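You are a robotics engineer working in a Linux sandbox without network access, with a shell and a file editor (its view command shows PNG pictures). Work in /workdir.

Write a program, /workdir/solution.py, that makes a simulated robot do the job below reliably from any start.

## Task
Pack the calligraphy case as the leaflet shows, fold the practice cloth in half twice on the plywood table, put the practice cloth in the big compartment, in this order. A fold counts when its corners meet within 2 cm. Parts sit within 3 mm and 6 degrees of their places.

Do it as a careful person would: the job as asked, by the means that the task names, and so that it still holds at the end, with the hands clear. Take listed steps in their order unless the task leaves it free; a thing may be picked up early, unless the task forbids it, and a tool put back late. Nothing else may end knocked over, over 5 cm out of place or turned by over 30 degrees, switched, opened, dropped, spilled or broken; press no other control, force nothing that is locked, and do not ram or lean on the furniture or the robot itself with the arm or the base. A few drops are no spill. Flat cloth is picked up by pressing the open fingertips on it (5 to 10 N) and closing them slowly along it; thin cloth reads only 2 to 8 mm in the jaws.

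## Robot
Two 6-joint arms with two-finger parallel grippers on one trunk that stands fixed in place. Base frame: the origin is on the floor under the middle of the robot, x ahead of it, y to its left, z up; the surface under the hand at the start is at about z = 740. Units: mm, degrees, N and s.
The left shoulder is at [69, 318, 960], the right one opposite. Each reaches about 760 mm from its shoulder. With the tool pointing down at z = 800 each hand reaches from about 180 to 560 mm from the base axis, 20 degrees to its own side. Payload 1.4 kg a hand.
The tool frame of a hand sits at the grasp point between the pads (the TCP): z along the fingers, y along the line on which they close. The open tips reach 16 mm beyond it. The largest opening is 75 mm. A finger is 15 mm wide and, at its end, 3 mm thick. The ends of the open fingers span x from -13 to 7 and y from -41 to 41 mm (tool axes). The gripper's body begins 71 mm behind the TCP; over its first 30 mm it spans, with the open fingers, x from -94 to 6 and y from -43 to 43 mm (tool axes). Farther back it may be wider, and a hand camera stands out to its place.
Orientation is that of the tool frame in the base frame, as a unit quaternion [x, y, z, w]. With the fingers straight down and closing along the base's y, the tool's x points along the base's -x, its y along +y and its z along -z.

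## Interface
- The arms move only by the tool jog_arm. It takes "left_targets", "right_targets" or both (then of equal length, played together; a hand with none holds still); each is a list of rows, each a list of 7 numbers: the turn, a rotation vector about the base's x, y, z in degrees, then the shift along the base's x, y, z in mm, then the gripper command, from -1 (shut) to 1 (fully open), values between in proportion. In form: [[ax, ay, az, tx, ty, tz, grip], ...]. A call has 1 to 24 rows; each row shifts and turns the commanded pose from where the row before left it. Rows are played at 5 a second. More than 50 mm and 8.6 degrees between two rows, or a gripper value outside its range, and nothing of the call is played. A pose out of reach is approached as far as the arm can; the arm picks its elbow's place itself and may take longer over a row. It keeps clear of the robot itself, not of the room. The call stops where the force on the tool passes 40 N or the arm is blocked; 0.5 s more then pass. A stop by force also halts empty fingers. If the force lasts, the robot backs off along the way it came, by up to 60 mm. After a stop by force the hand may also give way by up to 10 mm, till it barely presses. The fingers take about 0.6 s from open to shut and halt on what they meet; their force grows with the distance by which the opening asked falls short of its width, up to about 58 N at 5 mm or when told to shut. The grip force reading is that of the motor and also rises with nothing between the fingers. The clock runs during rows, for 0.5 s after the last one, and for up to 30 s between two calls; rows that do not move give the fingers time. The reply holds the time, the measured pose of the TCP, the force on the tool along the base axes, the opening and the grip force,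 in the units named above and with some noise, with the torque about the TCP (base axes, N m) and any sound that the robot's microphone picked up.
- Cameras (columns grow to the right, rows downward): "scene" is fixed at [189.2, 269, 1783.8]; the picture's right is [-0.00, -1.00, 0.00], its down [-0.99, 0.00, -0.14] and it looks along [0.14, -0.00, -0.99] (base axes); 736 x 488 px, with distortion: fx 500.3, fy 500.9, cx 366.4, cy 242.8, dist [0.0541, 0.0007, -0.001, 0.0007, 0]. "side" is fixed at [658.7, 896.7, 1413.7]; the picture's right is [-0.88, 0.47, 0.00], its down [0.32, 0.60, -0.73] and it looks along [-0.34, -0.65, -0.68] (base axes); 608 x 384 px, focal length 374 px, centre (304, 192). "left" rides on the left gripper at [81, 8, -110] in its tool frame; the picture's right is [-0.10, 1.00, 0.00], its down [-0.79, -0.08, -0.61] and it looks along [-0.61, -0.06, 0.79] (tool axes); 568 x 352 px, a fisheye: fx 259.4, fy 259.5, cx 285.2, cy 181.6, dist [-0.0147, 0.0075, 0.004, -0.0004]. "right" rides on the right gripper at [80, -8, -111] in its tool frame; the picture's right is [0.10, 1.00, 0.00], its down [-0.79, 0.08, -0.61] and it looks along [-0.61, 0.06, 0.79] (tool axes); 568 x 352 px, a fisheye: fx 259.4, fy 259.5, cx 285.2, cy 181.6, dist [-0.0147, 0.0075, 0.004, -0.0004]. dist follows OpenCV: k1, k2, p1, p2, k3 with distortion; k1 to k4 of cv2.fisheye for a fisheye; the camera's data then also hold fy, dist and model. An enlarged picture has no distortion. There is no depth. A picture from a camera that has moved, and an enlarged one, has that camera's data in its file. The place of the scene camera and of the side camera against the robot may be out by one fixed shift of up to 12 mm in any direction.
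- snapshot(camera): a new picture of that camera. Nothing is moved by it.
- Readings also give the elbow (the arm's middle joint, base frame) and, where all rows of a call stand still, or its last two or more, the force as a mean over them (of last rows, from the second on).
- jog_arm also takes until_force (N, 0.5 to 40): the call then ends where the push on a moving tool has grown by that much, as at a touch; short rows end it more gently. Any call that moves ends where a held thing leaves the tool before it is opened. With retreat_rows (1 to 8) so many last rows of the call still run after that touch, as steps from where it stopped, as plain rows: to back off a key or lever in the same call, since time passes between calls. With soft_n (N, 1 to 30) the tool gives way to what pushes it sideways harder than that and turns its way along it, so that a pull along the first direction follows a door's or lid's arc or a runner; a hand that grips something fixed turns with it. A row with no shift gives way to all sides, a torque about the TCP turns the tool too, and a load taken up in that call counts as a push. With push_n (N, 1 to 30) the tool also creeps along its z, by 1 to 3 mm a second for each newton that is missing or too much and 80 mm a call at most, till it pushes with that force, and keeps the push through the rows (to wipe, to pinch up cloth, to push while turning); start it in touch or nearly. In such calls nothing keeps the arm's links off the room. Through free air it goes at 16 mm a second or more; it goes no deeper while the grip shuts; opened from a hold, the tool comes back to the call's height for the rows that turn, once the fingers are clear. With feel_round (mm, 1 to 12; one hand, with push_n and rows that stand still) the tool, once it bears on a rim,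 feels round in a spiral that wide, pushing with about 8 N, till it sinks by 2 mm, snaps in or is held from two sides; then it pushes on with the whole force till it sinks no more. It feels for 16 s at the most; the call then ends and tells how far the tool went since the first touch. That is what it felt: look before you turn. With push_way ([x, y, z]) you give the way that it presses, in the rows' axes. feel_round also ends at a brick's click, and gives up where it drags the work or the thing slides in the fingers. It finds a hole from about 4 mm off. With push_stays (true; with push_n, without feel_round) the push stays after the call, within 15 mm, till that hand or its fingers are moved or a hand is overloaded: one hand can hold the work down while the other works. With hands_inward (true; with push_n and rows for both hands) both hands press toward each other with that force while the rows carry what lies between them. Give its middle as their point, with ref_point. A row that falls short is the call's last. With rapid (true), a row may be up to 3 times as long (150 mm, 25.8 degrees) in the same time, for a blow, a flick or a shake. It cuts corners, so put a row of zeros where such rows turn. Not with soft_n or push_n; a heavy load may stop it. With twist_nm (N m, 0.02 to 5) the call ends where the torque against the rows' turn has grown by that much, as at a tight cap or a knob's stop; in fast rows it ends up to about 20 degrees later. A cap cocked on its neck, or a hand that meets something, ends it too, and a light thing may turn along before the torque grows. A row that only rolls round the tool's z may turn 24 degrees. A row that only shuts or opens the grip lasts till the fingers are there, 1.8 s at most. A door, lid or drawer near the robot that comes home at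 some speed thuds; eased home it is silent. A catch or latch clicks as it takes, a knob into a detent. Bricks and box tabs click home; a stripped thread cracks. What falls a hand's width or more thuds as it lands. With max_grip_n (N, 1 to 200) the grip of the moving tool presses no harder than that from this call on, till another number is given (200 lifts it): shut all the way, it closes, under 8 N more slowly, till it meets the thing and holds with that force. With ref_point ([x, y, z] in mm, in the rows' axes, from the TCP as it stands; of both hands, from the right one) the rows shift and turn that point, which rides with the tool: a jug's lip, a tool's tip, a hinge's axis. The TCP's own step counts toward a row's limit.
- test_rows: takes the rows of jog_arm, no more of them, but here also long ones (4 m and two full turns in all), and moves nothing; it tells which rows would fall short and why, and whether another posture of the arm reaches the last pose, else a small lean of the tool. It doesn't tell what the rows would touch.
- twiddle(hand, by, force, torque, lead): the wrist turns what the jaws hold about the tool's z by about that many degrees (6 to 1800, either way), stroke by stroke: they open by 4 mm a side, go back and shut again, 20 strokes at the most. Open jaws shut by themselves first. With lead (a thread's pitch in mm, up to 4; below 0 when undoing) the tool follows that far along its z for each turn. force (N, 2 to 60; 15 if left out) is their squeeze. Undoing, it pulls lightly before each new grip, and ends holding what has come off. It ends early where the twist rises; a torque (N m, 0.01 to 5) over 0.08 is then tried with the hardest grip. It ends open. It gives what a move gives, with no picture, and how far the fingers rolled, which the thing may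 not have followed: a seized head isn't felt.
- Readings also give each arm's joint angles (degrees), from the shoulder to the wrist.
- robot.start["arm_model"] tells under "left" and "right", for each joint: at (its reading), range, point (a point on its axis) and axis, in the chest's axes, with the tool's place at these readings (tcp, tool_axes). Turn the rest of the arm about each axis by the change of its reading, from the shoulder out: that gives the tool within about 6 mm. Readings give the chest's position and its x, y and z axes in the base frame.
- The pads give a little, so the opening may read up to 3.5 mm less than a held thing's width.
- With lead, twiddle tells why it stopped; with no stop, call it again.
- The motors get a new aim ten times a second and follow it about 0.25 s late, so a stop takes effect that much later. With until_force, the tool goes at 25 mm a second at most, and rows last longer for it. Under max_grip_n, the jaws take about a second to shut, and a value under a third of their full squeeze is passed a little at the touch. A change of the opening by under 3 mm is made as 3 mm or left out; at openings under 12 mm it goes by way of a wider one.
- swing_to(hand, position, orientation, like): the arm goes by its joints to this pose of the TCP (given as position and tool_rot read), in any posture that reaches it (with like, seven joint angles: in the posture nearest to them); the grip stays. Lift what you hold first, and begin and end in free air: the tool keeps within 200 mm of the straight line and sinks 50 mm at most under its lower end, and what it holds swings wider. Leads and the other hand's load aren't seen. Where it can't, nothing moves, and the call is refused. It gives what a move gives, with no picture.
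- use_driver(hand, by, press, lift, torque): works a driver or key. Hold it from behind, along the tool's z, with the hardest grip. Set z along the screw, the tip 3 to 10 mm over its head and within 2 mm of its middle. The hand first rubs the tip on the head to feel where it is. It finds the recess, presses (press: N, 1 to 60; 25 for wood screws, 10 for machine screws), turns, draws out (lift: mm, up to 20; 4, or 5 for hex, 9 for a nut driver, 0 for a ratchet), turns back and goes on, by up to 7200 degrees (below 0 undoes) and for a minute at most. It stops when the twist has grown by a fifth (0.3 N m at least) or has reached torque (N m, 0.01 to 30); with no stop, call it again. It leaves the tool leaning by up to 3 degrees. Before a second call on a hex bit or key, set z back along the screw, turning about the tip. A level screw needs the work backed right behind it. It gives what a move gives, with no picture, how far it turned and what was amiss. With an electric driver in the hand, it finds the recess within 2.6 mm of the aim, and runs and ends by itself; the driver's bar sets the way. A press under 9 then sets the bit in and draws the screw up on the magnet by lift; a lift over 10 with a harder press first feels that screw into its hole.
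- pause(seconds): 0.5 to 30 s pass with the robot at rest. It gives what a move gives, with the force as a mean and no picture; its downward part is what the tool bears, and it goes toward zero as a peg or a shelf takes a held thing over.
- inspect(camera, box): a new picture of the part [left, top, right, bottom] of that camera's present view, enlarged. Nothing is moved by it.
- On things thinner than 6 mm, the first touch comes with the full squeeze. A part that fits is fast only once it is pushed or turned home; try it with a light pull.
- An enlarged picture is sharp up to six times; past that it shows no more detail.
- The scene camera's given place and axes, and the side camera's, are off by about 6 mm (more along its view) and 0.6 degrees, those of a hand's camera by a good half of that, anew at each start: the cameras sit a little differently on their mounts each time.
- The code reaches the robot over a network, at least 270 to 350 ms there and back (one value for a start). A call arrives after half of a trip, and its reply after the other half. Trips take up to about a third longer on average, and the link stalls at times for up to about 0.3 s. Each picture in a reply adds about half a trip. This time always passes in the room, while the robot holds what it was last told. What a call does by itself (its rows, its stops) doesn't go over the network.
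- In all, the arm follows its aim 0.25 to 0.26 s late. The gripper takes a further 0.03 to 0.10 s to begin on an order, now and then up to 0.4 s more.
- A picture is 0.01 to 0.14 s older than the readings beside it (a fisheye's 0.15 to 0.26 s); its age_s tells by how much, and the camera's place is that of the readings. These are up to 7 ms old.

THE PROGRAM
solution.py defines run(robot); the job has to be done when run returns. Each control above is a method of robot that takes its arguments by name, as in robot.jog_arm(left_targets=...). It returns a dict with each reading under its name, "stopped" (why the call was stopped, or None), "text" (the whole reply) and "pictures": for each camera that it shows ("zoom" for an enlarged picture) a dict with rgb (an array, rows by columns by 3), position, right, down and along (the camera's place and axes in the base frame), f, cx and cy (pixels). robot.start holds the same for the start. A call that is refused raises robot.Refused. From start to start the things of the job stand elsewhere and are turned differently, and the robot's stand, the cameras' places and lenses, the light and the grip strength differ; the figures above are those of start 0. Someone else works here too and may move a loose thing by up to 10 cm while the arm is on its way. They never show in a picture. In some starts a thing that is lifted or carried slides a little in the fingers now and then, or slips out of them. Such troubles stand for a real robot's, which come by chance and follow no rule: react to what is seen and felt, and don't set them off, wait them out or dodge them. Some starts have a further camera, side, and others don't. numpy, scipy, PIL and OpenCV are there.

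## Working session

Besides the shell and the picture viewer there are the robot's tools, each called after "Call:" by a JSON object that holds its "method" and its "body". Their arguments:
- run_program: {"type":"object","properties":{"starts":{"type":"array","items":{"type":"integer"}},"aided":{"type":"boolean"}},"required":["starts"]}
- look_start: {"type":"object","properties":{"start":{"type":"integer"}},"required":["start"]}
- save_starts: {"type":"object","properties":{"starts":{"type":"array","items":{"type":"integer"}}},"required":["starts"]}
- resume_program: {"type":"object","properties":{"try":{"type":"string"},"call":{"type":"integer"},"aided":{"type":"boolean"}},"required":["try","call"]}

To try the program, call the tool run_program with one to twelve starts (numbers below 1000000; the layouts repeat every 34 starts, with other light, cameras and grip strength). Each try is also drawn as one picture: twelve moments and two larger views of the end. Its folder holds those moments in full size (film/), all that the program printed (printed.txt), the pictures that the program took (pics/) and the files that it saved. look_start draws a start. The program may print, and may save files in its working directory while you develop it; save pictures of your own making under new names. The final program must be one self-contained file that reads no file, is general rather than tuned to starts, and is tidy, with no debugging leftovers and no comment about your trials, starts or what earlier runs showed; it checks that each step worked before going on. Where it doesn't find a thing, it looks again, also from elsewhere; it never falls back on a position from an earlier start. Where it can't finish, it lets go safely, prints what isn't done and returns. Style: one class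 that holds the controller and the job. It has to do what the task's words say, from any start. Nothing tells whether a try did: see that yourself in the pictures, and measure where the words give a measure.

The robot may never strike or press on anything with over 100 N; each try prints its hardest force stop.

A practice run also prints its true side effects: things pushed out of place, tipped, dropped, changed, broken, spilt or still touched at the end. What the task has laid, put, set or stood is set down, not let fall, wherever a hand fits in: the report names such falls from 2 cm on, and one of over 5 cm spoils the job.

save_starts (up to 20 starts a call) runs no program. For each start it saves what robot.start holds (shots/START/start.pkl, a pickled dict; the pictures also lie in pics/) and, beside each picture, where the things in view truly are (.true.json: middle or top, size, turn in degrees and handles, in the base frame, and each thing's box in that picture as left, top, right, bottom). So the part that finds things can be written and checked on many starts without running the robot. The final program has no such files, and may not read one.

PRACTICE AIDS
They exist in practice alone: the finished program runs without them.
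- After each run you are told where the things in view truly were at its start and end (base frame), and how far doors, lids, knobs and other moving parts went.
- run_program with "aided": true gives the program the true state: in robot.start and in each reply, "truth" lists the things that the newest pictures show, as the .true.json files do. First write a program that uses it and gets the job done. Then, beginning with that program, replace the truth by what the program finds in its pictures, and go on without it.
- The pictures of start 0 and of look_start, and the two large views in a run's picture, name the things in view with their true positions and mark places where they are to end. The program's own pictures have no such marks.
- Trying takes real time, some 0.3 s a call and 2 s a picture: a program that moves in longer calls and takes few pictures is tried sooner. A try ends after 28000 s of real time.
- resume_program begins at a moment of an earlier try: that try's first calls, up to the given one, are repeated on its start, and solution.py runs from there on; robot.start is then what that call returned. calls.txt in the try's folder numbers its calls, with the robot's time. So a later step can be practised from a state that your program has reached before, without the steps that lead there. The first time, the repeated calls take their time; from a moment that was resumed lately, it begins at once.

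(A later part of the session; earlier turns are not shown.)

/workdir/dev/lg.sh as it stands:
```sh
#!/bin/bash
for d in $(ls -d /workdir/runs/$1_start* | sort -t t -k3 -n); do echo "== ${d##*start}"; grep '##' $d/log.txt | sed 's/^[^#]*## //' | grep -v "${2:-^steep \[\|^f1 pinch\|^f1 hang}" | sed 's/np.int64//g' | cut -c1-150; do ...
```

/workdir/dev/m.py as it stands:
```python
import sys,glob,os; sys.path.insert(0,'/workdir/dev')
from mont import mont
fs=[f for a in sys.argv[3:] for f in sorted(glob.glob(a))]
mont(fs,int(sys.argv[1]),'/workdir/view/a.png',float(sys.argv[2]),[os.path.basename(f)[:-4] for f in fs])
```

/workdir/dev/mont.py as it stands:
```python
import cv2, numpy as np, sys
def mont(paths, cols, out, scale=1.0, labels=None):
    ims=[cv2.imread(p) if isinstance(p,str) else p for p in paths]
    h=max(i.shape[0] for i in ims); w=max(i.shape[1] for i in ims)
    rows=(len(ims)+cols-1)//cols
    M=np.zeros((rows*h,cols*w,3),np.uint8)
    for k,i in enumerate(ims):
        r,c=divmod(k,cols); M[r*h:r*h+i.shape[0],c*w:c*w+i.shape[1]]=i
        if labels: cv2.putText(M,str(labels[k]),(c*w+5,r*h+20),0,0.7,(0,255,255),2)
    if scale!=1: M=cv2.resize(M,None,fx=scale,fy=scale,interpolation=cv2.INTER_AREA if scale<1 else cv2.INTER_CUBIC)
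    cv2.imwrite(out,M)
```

Call:
{"method": "run_program", "body": {"starts": [3,7,8,9,47,51,61,65], "aided": true}}

```text
start 3: the program ran to its end; ended at 252 s after 121 calls; force stops 0; side effects: none; picture: runs/044_start3/film.png
truly, at the start (base frame, mm): beige writing brush middle [413.0, 528.0, 764.0], turned -90.0 degrees; brass paperweight middle [498.0, 610.0, 749.0], turned -85.0 degrees; brown writing brush middle [413.0, 488.0, 764.0], turned -90.0 degrees; brass paperweight middle [529.0, 567.0, 758.0], turned -81.0 degrees; ink stone middle [238.0, 375.0, 758.0], turned -5.0 degrees; black ink bottle middle [486.0, 443.0, 782.0], turned -90.0 degrees; stone seal middle [558.0, 520.0, 777.0], turned 13.0 degrees; seal paste pot middle [512.0, 383.0, 760.0], turned 121.0 degrees; ink stone cover middle [408.0, 405.0, 757.0], turned -90.0 degrees; paste pot cover middle [548.0, 467.0, 763.0], turned -90.0 degrees; practice cloth middle [414.0, 170.0, 741.0], its own corners [[240.0, 314.0, 741.0], [237.0, 40.0, 741.0], [580.0, 32.0, 741.0], [583.0, 305.0, 741.0]], 100% lying open; plywood table top [598.0, 155.0, 740.0], turned 90.0 degrees; big compartment top [398.0, -95.0, 744.0], turned -90.0 degrees; calligraphy case middle [398.0, -190.0, 753.0], turned -90.0 degrees; calligraphy parts board middle [413.0, 475.0, 750.0], turned -90.0 degrees
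truly, at the end (base frame, mm): beige writing brush middle [413.0, 528.0, 764.0], turned -90.0 degrees; brass paperweight middle [498.0, 610.0, 749.0], turned -85.0 degrees; brown writing brush middle [413.0, 488.0, 764.0], turned -90.0 degrees; brass paperweight middle [529.0, 567.0, 758.0], turned -81.0 degrees; ink stone middle [238.0, 375.0, 758.0], turned -5.0 degrees; black ink bottle middle [486.0, 443.0, 782.0], turned -90.0 degrees; stone seal middle [558.0, 520.0, 777.0], turned 13.0 degrees; seal paste pot middle [512.0, 383.0, 760.0], turned 121.0 degrees; ink stone cover middle [408.0, 405.0, 757.0], turned -90.0 degrees; paste pot cover middle [548.0, 467.0, 763.0], turned -90.0 degrees; practice cloth middle [395.0, -95.0, 749.0], its own corners [[483.0, -13.0, 745.0], [482.0, -52.0, 748.0], [448.0, -20.0, 748.0], [478.0, -29.0, 747.0]], 29% lying open; plywood table top [598.0, 155.0, 740.0], turned 90.0 degrees; big compartment top [398.0, -95.0, 744.0], turned -90.0 degrees; letter rail middle [371.0, -602.0, 759.0], turned -90.0 degrees; blue letter tile middle [438.0, -539.0, 780.0], turned -90.0 degrees; orange letter tile middle [438.0, -581.0, 780.0], turned -90.0 degrees

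start 7: the program ran to its end; ended at 268 s after 138 calls; force stops 1, the hardest at 40 N; side effects: none; picture: runs/044_start7/film.png
truly, at the start (base frame, mm): beige writing brush middle [363.0, 628.0, 764.0], turned -90.0 degrees; brass paperweight middle [305.0, 709.0, 755.0], turned -52.0 degrees; brown writing brush middle [363.0, 588.0, 764.0], turned -90.0 degrees; brass paperweight middle [456.0, 691.0, 758.0], turned 75.0 degrees; ink stone middle [218.0, 499.0, 760.0], turned -15.0 degrees; black ink bottle middle [436.0, 543.0, 782.0], turned -90.0 degrees; stone seal middle [288.0, 439.0, 768.0], turned -169.0 degrees; seal paste pot middle [496.0, 491.0, 760.0], turned -90.0 degrees; ink stone cover middle [358.0, 505.0, 757.0], turned -90.0 degrees; paste pot cover middle [498.0, 567.0, 763.0], turned -90.0 degrees; practice cloth middle [365.0, 269.0, 741.0], its own corners [[190.0, 412.0, 741.0], [190.0, 139.0, 741.0], [531.0, 132.0, 744.0], [533.0, 405.0, 741.0]], 100% lying open; plywood table top [548.0, 255.0, 740.0], turned 90.0 degrees; big compartment top [348.0, 5.0, 744.0], turned -90.0 degrees; calligraphy case middle [348.0, -90.0, 753.0], turned -90.0 degrees; calligraphy parts board middle [363.0, 575.0, 750.0], turned -90.0 degrees; calligraphy leaflet middle [622.0, 135.0, 873.0], turned -100.0 degrees
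truly, at the end (base frame, mm): beige writing brush middle [363.0, 628.0, 764.0], turned -90.0 degrees; brass paperweight middle [305.0, 709.0, 755.0], turned -52.0 degrees; brown writing brush middle [363.0, 588.0, 764.0], turned -90.0 degrees; brass paperweight middle [456.0, 691.0, 758.0], turned 75.0 degrees; ink stone middle [218.0, 499.0, 760.0], turned -15.0 degrees; black ink bottle middle [436.0, 543.0, 782.0], turned -90.0 degrees; stone seal middle [289.0, 439.0, 768.0], turned -168.0 degrees; seal paste pot middle [496.0, 491.0, 760.0], turned -90.0 degrees; ink stone cover middle [358.0, 505.0, 757.0], turned -90.0 degrees; paste pot cover middle [498.0, 567.0, 763.0], turned -90.0 degrees; practice cloth middle [341.0, 3.0, 751.0], its own corners [[415.0, 92.0, 764.0], [420.0, 26.0, 762.0], [424.0, 23.0, 750.0], [407.0, 89.0, 762.0]], 30% lying open; plywood table top [548.0, 255.0, 740.0], turned 90.0 degrees; big compartment top [348.0, 5.0, 744.0], turned -90.0 degrees; letter rail middle [321.0, -502.0, 759.0], turned -90.0 degrees; red letter tile middle [388.0, -523.0, 780.0], turned -90.0 degrees; orange letter tile middle [388.0, -481.0, 780.0], turned -90.0 degrees

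start 8: the program ran to its end; ended at 229 s after 117 calls; force stops 0; side effects: none; picture: runs/044_start8/film.png
truly, at the start (base frame, mm): beige writing brush middle [415.0, 511.0, 764.0], turned -90.0 degrees; brass paperweight middle [309.0, 628.0, 749.0], turned -150.0 degrees; brown writing brush middle [415.0, 471.0, 764.0], turned -90.0 degrees; brass paperweight middle [468.0, 607.0, 748.0], turned 84.0 degrees; ink stone middle [241.0, 368.0, 758.0], turned 178.0 degrees; black ink bottle middle [488.0, 426.0, 782.0], turned -90.0 degrees; stone seal middle [300.0, 383.0, 777.0], turned 105.0 degrees; seal paste pot middle [561.0, 360.0, 760.0], turned -113.0 degrees; ink stone cover middle [409.0, 389.0, 757.0], turned -90.0 degrees; paste pot cover middle [257.0, 462.0, 763.0], turned -46.0 degrees; practice cloth middle [414.0, 170.0, 741.0], its own corners [[240.0, 314.0, 741.0], [237.0, 40.0, 741.0], [580.0, 32.0, 741.0], [583.0, 305.0, 741.0]], 100% lying open; plywood table top [598.0, 155.0, 740.0], turned 90.0 degrees; big compartment top [398.0, -95.0, 744.0], turned -90.0 degrees; calligraphy case middle [398.0, -190.0, 753.0], turned -90.0 degrees; calligraphy parts board middle [415.0, 459.0, 750.0], turned -90.0 degrees
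truly, at the end (base frame, mm): beige writing brush middle [416.0, 512.0, 764.0], turned -90.0 degrees; brass paperweight middle [309.0, 628.0, 749.0], turned -150.0 degrees; brown writing brush middle [415.0, 472.0, 764.0], turned -90.0 degrees; brass paperweight middle [468.0, 607.0, 748.0], turned 84.0 degrees; ink stone middle [241.0, 368.0, 758.0], turned 178.0 degrees; black ink bottle middle [488.0, 426.0, 782.0], turned -90.0 degrees; stone seal middle [301.0, 383.0, 777.0], turned 108.0 degrees; seal paste pot middle [561.0, 360.0, 760.0], turned -113.0 degrees; ink stone cover middle [410.0, 389.0, 757.0], turned -90.0 degrees; paste pot cover middle [257.0, 462.0, 763.0], turned -46.0 degrees; practice cloth middle [389.0, -103.0, 751.0], its own corners [[463.0, -20.0, 745.0], [477.0, -63.0, 747.0], [474.0, -81.0, 747.0], [458.0, -21.0, 747.0]], 27% lying open; plywood table top [598.0, 155.0, 740.0], turned 90.0 degrees; big compartment top [398.0, -95.0, 744.0], turned -90.0 degrees; letter rail middle [371.0, -602.0, 759.0], turned -90.0 degrees; blue letter tile middle [438.0, -539.0, 780.0], turned -90.0 degrees; orange letter tile middle [438.0, -581.0, 780.0], turned -90.0 degrees

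start 9: the program ran to its end; ended at 242 s after 119 calls; force stops 0; side effects: none; picture: runs/044_start9/film.png
truly, at the start (base frame, mm): beige writing brush middle [363.0, 428.0, 764.0], turned -90.0 degrees; brass paperweight middle [225.0, 402.0, 758.0], turned -7.0 degrees; brown writing brush middle [363.0, 388.0, 764.0], turned -90.0 degrees; brass paperweight middle [457.0, 497.0, 758.0], turned -165.0 degrees; ink stone middle [220.0, 279.0, 760.0], turned 148.0 degrees; black ink bottle middle [436.0, 343.0, 782.0], turned -90.0 degrees; stone seal middle [519.0, 240.0, 768.0], turned -171.0 degrees; seal paste pot middle [539.0, 435.0, 757.0], turned -144.0 degrees; ink stone cover middle [358.0, 305.0, 757.0], turned -90.0 degrees; paste pot cover middle [339.0, 525.0, 754.0], turned 172.0 degrees; practice cloth middle [364.0, 69.0, 741.0], its own corners [[190.0, 214.0, 741.0], [187.0, -60.0, 741.0], [530.0, -68.0, 741.0], [533.0, 205.0, 741.0]], 100% lying open; plywood table top [548.0, 55.0, 740.0], turned 90.0 degrees; big compartment top [348.0, -195.0, 744.0], turned -90.0 degrees; calligraphy parts board middle [363.0, 375.0, 750.0], turned -90.0 degrees; calligraphy leaflet middle [658.0, 52.0, 873.0], turned -88.0 degrees; calligraphy case middle [348.0, -290.0, 753.0], turned -90.0 degrees
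truly, at the end (base frame, mm): beige writing brush middle [363.0, 428.0, 764.0], turned -90.0 degrees; brass paperweight middle [225.0, 402.0, 758.0], turned -7.0 degrees; brown writing brush middle [363.0, 388.0, 764.0], turned -90.0 degrees; brass paperweight middle [457.0, 497.0, 758.0], turned -165.0 degrees; ink stone middle [220.0, 279.0, 760.0], turned 148.0 degrees; black ink bottle middle [436.0, 343.0, 782.0], turned -90.0 degrees; stone seal middle [519.0, 240.0, 768.0], turned -171.0 degrees; seal paste pot middle [539.0, 435.0, 757.0], turned -144.0 degrees; ink stone cover middle [358.0, 305.0, 757.0], turned -90.0 degrees; paste pot cover middle [339.0, 525.0, 754.0], turned 172.0 degrees; practice cloth middle [323.0, -193.0, 750.0], its own corners [[398.0, -107.0, 770.0], [417.0, -170.0, 752.0], [383.0, -132.0, 752.0], [388.0, -109.0, 768.0]], 32% lying open; plywood table top [548.0, 55.0, 740.0], turned 90.0 degrees; big compartment top [348.0, -195.0, 744.0], turned -90.0 degrees; blue letter tile middle [388.0, -639.0, 780.0], turned -90.0 degrees; letter rail middle [321.0, -702.0, 759.0], turned -90.0 degrees; orange letter tile middle [388.0, -681.0, 780.0], turned -90.0 degrees

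start 47: the program ran to its end; ended at 223 s after 120 calls; force stops 0; side effects: none; picture: runs/044_start47/film.png
truly, at the start (base frame, mm): beige writing brush middle [411.0, 567.0, 764.0], turned -91.0 degrees; brass paperweight middle [252.0, 634.0, 758.0], turned -110.0 degrees; brown writing brush middle [411.0, 527.0, 764.0], turned -91.0 degrees; brass paperweight middle [453.0, 649.0, 756.0], turned -2.0 degrees; ink stone middle [297.0, 446.0, 760.0], turned -91.0 degrees; black ink bottle middle [522.0, 686.0, 756.0], turned 1.0 degrees; stone seal middle [288.0, 383.0, 768.0], turned 176.0 degrees; seal paste pot middle [564.0, 438.0, 760.0], turned -158.0 degrees; ink stone cover middle [404.0, 445.0, 757.0], turned -91.0 degrees; paste pot cover middle [545.0, 504.0, 763.0], turned -91.0 degrees; practice cloth middle [414.0, 219.0, 741.0], its own corners [[240.0, 364.0, 741.0], [237.0, 90.0, 741.0], [580.0, 82.0, 741.0], [583.0, 355.0, 741.0]], 100% lying open; plywood table top [598.0, 205.0, 740.0], turned 90.0 degrees; big compartment top [398.0, -45.0, 744.0], turned -90.0 degrees; calligraphy case middle [398.0, -140.0, 753.0], turned -90.0 degrees; calligraphy parts board middle [410.0, 515.0, 750.0], turned -91.0 degrees
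truly, at the end (base frame, mm): beige writing brush middle [411.0, 567.0, 764.0], turned -91.0 degrees; brass paperweight middle [252.0, 634.0, 758.0], turned -110.0 degrees; brown writing brush middle [411.0, 527.0, 764.0], turned -91.0 degrees; brass paperweight middle [453.0, 649.0, 756.0], turned -2.0 degrees; ink stone middle [297.0, 446.0, 760.0], turned -91.0 degrees; black ink bottle middle [522.0, 686.0, 756.0], turned 1.0 degrees; stone seal middle [288.0, 383.0, 768.0], turned 176.0 degrees; seal paste pot middle [564.0, 438.0, 760.0], turned -158.0 degrees; ink stone cover middle [404.0, 445.0, 757.0], turned -91.0 degrees; paste pot cover middle [545.0, 504.0, 763.0], turned -91.0 degrees; practice cloth middle [450.0, 231.0, 742.0], its own corners [[549.0, 361.0, 741.0], [516.0, 92.0, 741.0], [516.0, 88.0, 743.0], [543.0, 359.0, 743.0]], 54% lying open; plywood table top [598.0, 205.0, 740.0], turned 90.0 degrees; big compartment top [398.0, -45.0, 744.0], turned -90.0 degrees; letter rail middle [371.0, -552.0, 759.0], turned -90.0 degrees; orange letter tile middle [438.0, -531.0, 780.0], turned -90.0 degrees; blue letter tile middle [438.0, -489.0, 780.0], turned -90.0 degrees
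FAILED AttributeError("'types.SimpleNamespace' object has no attribute 'hand'")

start 51: the program ran to its end; ended at 216 s after 113 calls; force stops 0; side effects: none; picture: runs/044_start51/film.png
truly, at the start (base frame, mm): beige writing brush middle [363.0, 478.0, 764.0], turned -90.0 degrees; brass paperweight middle [217.0, 557.0, 756.0], turned 1.0 degrees; brown writing brush middle [363.0, 438.0, 764.0], turned -90.0 degrees; brass paperweight middle [444.0, 543.0, 758.0], turned -52.0 degrees; ink stone middle [251.0, 355.0, 760.0], turned -90.0 degrees; black ink bottle middle [436.0, 393.0, 782.0], turned -90.0 degrees; stone seal middle [583.0, 363.0, 750.0], turned -168.0 degrees; seal paste pot middle [505.0, 297.0, 758.0], turned 97.0 degrees; ink stone cover middle [358.0, 355.0, 757.0], turned -90.0 degrees; paste pot cover middle [498.0, 417.0, 763.0], turned -90.0 degrees; practice cloth middle [364.0, 119.0, 741.0], its own corners [[190.0, 264.0, 741.0], [187.0, -10.0, 741.0], [530.0, -18.0, 741.0], [533.0, 255.0, 741.0]], 100% lying open; plywood table top [548.0, 105.0, 740.0], turned 90.0 degrees; big compartment top [348.0, -145.0, 744.0], turned -90.0 degrees; calligraphy parts board middle [363.0, 425.0, 750.0], turned -90.0 degrees; calligraphy case middle [348.0, -240.0, 753.0], turned -90.0 degrees; calligraphy leaflet middle [648.0, 43.0, 873.0], turned -94.0 degrees
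truly, at the end (base frame, mm): beige writing brush middle [363.0, 478.0, 764.0], turned -90.0 degrees; brass paperweight middle [217.0, 557.0, 756.0], turned 1.0 degrees; brown writing brush middle [363.0, 438.0, 764.0], turned -90.0 degrees; brass paperweight middle [444.0, 543.0, 758.0], turned -52.0 degrees; ink stone middle [251.0, 355.0, 760.0], turned -90.0 degrees; black ink bottle middle [436.0, 393.0, 782.0], turned -90.0 degrees; stone seal middle [583.0, 363.0, 750.0], turned -168.0 degrees; seal paste pot middle [505.0, 297.0, 758.0], turned 97.0 degrees; ink stone cover middle [358.0, 355.0, 757.0], turned -90.0 degrees; paste pot cover middle [498.0, 417.0, 763.0], turned -90.0 degrees; practice cloth middle [432.0, 131.0, 742.0], its own corners [[534.0, 258.0, 741.0], [492.0, -10.0, 741.0], [491.0, -15.0, 743.0], [531.0, 254.0, 743.0]], 53% lying open; plywood table top [548.0, 105.0, 740.0], turned 90.0 degrees; big compartment top [348.0, -145.0, 744.0], turned -90.0 degrees; blue letter tile middle [388.0, -589.0, 780.0], turned -90.0 degrees; letter rail middle [321.0, -652.0, 759.0], turned -90.0 degrees; orange letter tile middle [388.0, -631.0, 780.0], turned -90.0 degrees
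FAILED AttributeError("'types.SimpleNamespace' object has no attribute 'hand'")

start 61: the program ran to its end; ended at 268 s after 132 calls; force stops 0; side effects: none; picture: runs/044_start61/film.png
truly, at the start (base frame, mm): beige writing brush middle [413.0, 528.0, 764.0], turned -90.0 degrees; brass paperweight middle [301.0, 617.0, 754.0], turned 60.0 degrees; brown writing brush middle [413.0, 488.0, 764.0], turned -90.0 degrees; brass paperweight middle [427.0, 614.0, 749.0], turned -99.0 degrees; ink stone middle [269.0, 385.0, 760.0], turned -180.0 degrees; black ink bottle middle [514.0, 624.0, 773.0], turned 153.0 degrees; stone seal middle [322.0, 402.0, 777.0], turned -134.0 degrees; seal paste pot middle [546.0, 391.0, 760.0], turned -90.0 degrees; ink stone cover middle [398.0, 382.0, 757.0], turned 161.0 degrees; paste pot cover middle [548.0, 467.0, 763.0], turned -90.0 degrees; practice cloth middle [414.0, 170.0, 741.0], its own corners [[240.0, 314.0, 741.0], [237.0, 40.0, 741.0], [580.0, 32.0, 741.0], [583.0, 305.0, 741.0]], 100% lying open; plywood table top [598.0, 155.0, 740.0], turned 90.0 degrees; big compartment top [398.0, -95.0, 744.0], turned -90.0 degrees; calligraphy parts board middle [413.0, 475.0, 750.0], turned -90.0 degrees; calligraphy case middle [398.0, -190.0, 753.0], turned -90.0 degrees
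truly, at the end (base frame, mm): beige writing brush middle [413.0, 528.0, 764.0], turned -90.0 degrees; brass paperweight middle [301.0, 617.0, 754.0], turned 60.0 degrees; brown writing brush middle [413.0, 488.0, 764.0], turned -90.0 degrees; brass paperweight middle [427.0, 614.0, 749.0], turned -99.0 degrees; ink stone middle [269.0, 385.0, 760.0], turned -180.0 degrees; black ink bottle middle [514.0, 624.0, 773.0], turned 153.0 degrees; stone seal middle [322.0, 402.0, 777.0], turned -134.0 degrees; seal paste pot middle [546.0, 391.0, 760.0], turned -90.0 degrees; ink stone cover middle [398.0, 382.0, 757.0], turned 161.0 degrees; paste pot cover middle [548.0, 467.0, 763.0], turned -90.0 degrees; practice cloth middle [375.0, -89.0, 749.0], its own corners [[451.0, -7.0, 768.0], [473.0, -70.0, 745.0], [447.0, -35.0, 748.0], [444.0, -9.0, 767.0]], 31% lying open; plywood table top [598.0, 155.0, 740.0], turned 90.0 degrees; big compartment top [398.0, -95.0, 744.0], turned -90.0 degrees; letter rail middle [371.0, -602.0, 759.0], turned -90.0 degrees; calligraphy parts board middle [413.0, 475.0, 750.0], turned -90.0 degrees; blue letter tile middle [438.0, -539.0, 780.0], turned -90.0 degrees

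start 65: the program ran to its end; ended at 262 s after 137 calls; force stops 0; side effects: none; picture: runs/044_start65/film.png
truly, at the start (base frame, mm): beige writing brush middle [463.0, 578.0, 764.0], turned -90.0 degrees; brass paperweight middle [453.0, 642.0, 758.0], turned 39.0 degrees; brown writing brush middle [463.0, 538.0, 764.0], turned -90.0 degrees; brass paperweight middle [345.0, 668.0, 749.0], turned 84.0 degrees; ink stone middle [289.0, 487.0, 758.0], turned 0.0 degrees; black ink bottle middle [551.0, 694.0, 756.0], turned -2.0 degrees; stone seal middle [495.0, 407.0, 777.0], turned 136.0 degrees; seal paste pot middle [633.0, 602.0, 759.0], turned -9.0 degrees; ink stone cover middle [618.0, 428.0, 757.0], turned 1.0 degrees; paste pot cover middle [598.0, 517.0, 763.0], turned -90.0 degrees; practice cloth middle [464.0, 219.0, 741.0], its own corners [[290.0, 363.0, 741.0], [288.0, 91.0, 741.0], [630.0, 83.0, 741.0], [630.0, 354.0, 749.0]], 100% lying open; plywood table top [648.0, 205.0, 740.0], turned 90.0 degrees; big compartment top [448.0, -45.0, 744.0], turned -90.0 degrees; calligraphy case middle [448.0, -140.0, 753.0], turned -90.0 degrees; calligraphy parts board middle [463.0, 525.0, 750.0], turned -90.0 degrees
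truly, at the end (base frame, mm): beige writing brush middle [463.0, 578.0, 764.0], turned -90.0 degrees; brass paperweight middle [453.0, 642.0, 758.0], turned 39.0 degrees; brown writing brush middle [463.0, 538.0, 764.0], turned -90.0 degrees; brass paperweight middle [345.0, 668.0, 749.0], turned 84.0 degrees; ink stone middle [289.0, 487.0, 758.0], turned 0.0 degrees; black ink bottle middle [551.0, 694.0, 756.0], turned -2.0 degrees; stone seal middle [495.0, 407.0, 777.0], turned 136.0 degrees; seal paste pot middle [633.0, 602.0, 759.0], turned -9.0 degrees; ink stone cover middle [618.0, 428.0, 757.0], turned 1.0 degrees; paste pot cover middle [598.0, 517.0, 763.0], turned -90.0 degrees; practice cloth middle [436.0, -37.0, 750.0], its own corners [[524.0, 43.0, 768.0], [536.0, -28.0, 749.0], [479.0, 39.0, 761.0], [512.0, 35.0, 752.0]], 32% lying open; plywood table top [648.0, 205.0, 740.0], turned 90.0 degrees; big compartment top [448.0, -45.0, 744.0], turned -90.0 degrees; letter rail middle [421.0, -552.0, 759.0], turned -90.0 degrees; orange letter tile middle [488.0, -531.0, 780.0], turned -90.0 degrees; blue letter tile middle [488.0, -489.0, 780.0], turned -90.0 degrees
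```

```bash
cd /workdir && dev/lg.sh 044 xxxx; python dev/m.py 4 0.5 'runs/044_start*/x*_f2.png' 'runs/044_start*/x*_in.png'
```

```text
== 3
f1 pinch False x-3.0g0(0.58) x-2.5g0(0.40) x0.0g0(0.58) x1.5g0(0.40) x-1.0g23(0.22) x-7.0g30(0.12) [2.2, 2.1]
f1 [[4,15],[16,15]] size [170,287] at [453,180] -9
  tip z 2.1
scoop left c1 gap 2.5
f2 [[3,16],[-29,18],[4,-12]] spread 45 size [183,144] at [457,257] -8
  tip z 3.9
scoop right c0 gap 3.4
in [[2,17],[-31,4],[8,-22]] spread 47 size [184,164] at [387,-80] 0
in case [[85,82,5],[84,43,8],[50,75,8],[80,66,7]]
== 7
f1 pinch True x-10.0g0(0.55) x9.0g0(0.34) x0.0g0(0.55) x-3.5g0(0.33) x0.0g0(0.54) x2.5g0(0.38) x2.5g0(0.53) x-2.0g0(0.33) x-2.0g24(0.20) x1.5g23(0.13)
f1 [[3,7],[-16,22]] size [175,281] at [399,282] -1
  tip z 3.0
scoop left c12 gap 1.4
f2 [[5,6],[10,-84],[8,-85]] spread 92 size [173,151] at [393,345] 3
  tip z 4.4
scoop right c2 gap 3.2
in [[8,3],[17,-66],[13,-63]] spread 71 size [221,166] at [350,18] 0
in case [[67,87,24],[72,21,22],[76,18,10],[59,84,22]]
== 8
f1 pinch True x-4.5g0(0.51) x3.0g0(0.45) x-1.5g0(0.52) x-1.0g0(0.42) x-2.0g23(0.23) x2.0g22(0.19) [2.3, 1.9]
f1 [[4,2],[-2,3]] size [177,282] at [420,174] -1
  tip z 0.8
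scoop left c5 gap 1.9
f2 [[6,2],[11,-62],[8,-63]] spread 65 size [177,137] at [419,242] 4
  tip z 2.1
scoop right c0 gap 3.0
in [[5,1],[16,-60],[19,-42]] spread 62 size [178,150] at [402,-109] 8
in case [[65,75,5],[79,32,7],[76,14,7],[60,74,7]]
== 9
f1 pinch True x-4.5g0(0.66) x2.0g0(0.47) x1.5g0(0.65) x-1.0g0(0.47) x-1.5g23(0.24) x3.5g22(0.21) [2.1, 2.1]
f1 [[7,2],[1,2]] size [175,281] at [436,76] -1
  tip z 2.2
scoop left c2 gap 1.6
f2 [[7,1],[3,-28],[29,-90]] spread 95 size [194,169] at [434,136] 0
  tip z 2.1
scoop right c0 gap 2.6
in [[10,2],[-5,-23],[29,-61]] spread 69 size [192,167] at [324,-186] 0
in case [[50,88,30],[69,25,12],[35,63,12],[40,86,28]]
== 47
f1 pinch True x-5.5g0(0.69) x2.0g0(0.32) x-3.0g0(0.71) x-2.0g0(0.33) x4.5g0(0.67) x2.0g0(0.32) x1.5g0(0.64) x-2.0g0(0.33) x-2.0g23(0.25) x1.0g23(0.16)
f1 [[6,3],[0,4]] size [176,280] at [453,233] -8
  tip z 2.7
scoop left c4 gap 0.0
f2 [[6,3],[20,-272],[19,-268]] spread 275 size [175,278] at [456,232] -7
in case',c_(apply(inverse(j.case.pose),j.corners())-(0,95,0)))
== 51
f1 pinch True x-7.5g0(0.65) x1.0g0(0.46) x3.5g0(0.65) x0.0g0(0.42) x-2.5g0(0.67) x-0.5g0(0.43) x-1.0g0(0.66) x0.5g0(0.44) x-2.0g23(0.22) x3.0g22(0.20)
f1 [[3,5],[0,5]] size [176,281] at [437,131] -11
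  tip z 1.6
scoop left c4 gap 0.0
f2 [[2,4],[8,-272],[8,-267]] spread 276 size [174,279] at [440,130] -8
in case',c_(apply(inverse(j.case.pose),j.corners())-(0,95,0)))
== 61
f1 pinch True x-1.0g0(0.63) x2.5g0(0.41) x-1.0g0(0.64) x-3.0g0(0.40) x-1.0g0(0.63) x2.5g0(0.38) x-0.5g0(0.62) x-0.5g0(0.34) x-2.5g23(0.27) x2.5g22(0.2
f1 [[3,4],[0,3]] size [178,280] at [477,164] -9
  tip z 2.4
scoop left c1 gap 2.0
f2 [[5,3],[11,-33],[35,-72]] spread 81 size [195,167] at [489,228] -6
  tip z 4.1
scoop right c0 gap 2.8
in [[7,3],[8,-25],[39,-55]] spread 71 size [252,186] at [403,-95] 0
in case [[53,88,28],[75,25,5],[49,60,8],[46,86,27]]
== 65
f1 pinch True x-3.5g0(0.64) x0.5g0(0.32) x1.5g0(0.61) x-2.5g0(0.29) x1.0g0(0.59) x-3.0g0(0.29) x-0.5g0(0.58) x2.5g0(0.29) x-1.0g22(0.22) x3.0g26(0.07)
f1 [[10,12],[10,11]] size [173,284] at [454,228] 1
  tip z 0.2
scoop left c2 gap 2.6
f2 [[11,11],[-35,11],[23,-63]] spread 93 size [188,161] at [449,292] -0
  tip z 4.3
scoop right c0 gap 2.4
in [[12,8],[-33,4],[25,-63]] spread 89 size [256,185] at [456,-38] 0
in case [[76,88,28],[88,17,9],[31,84,21],[64,80,12]]
```

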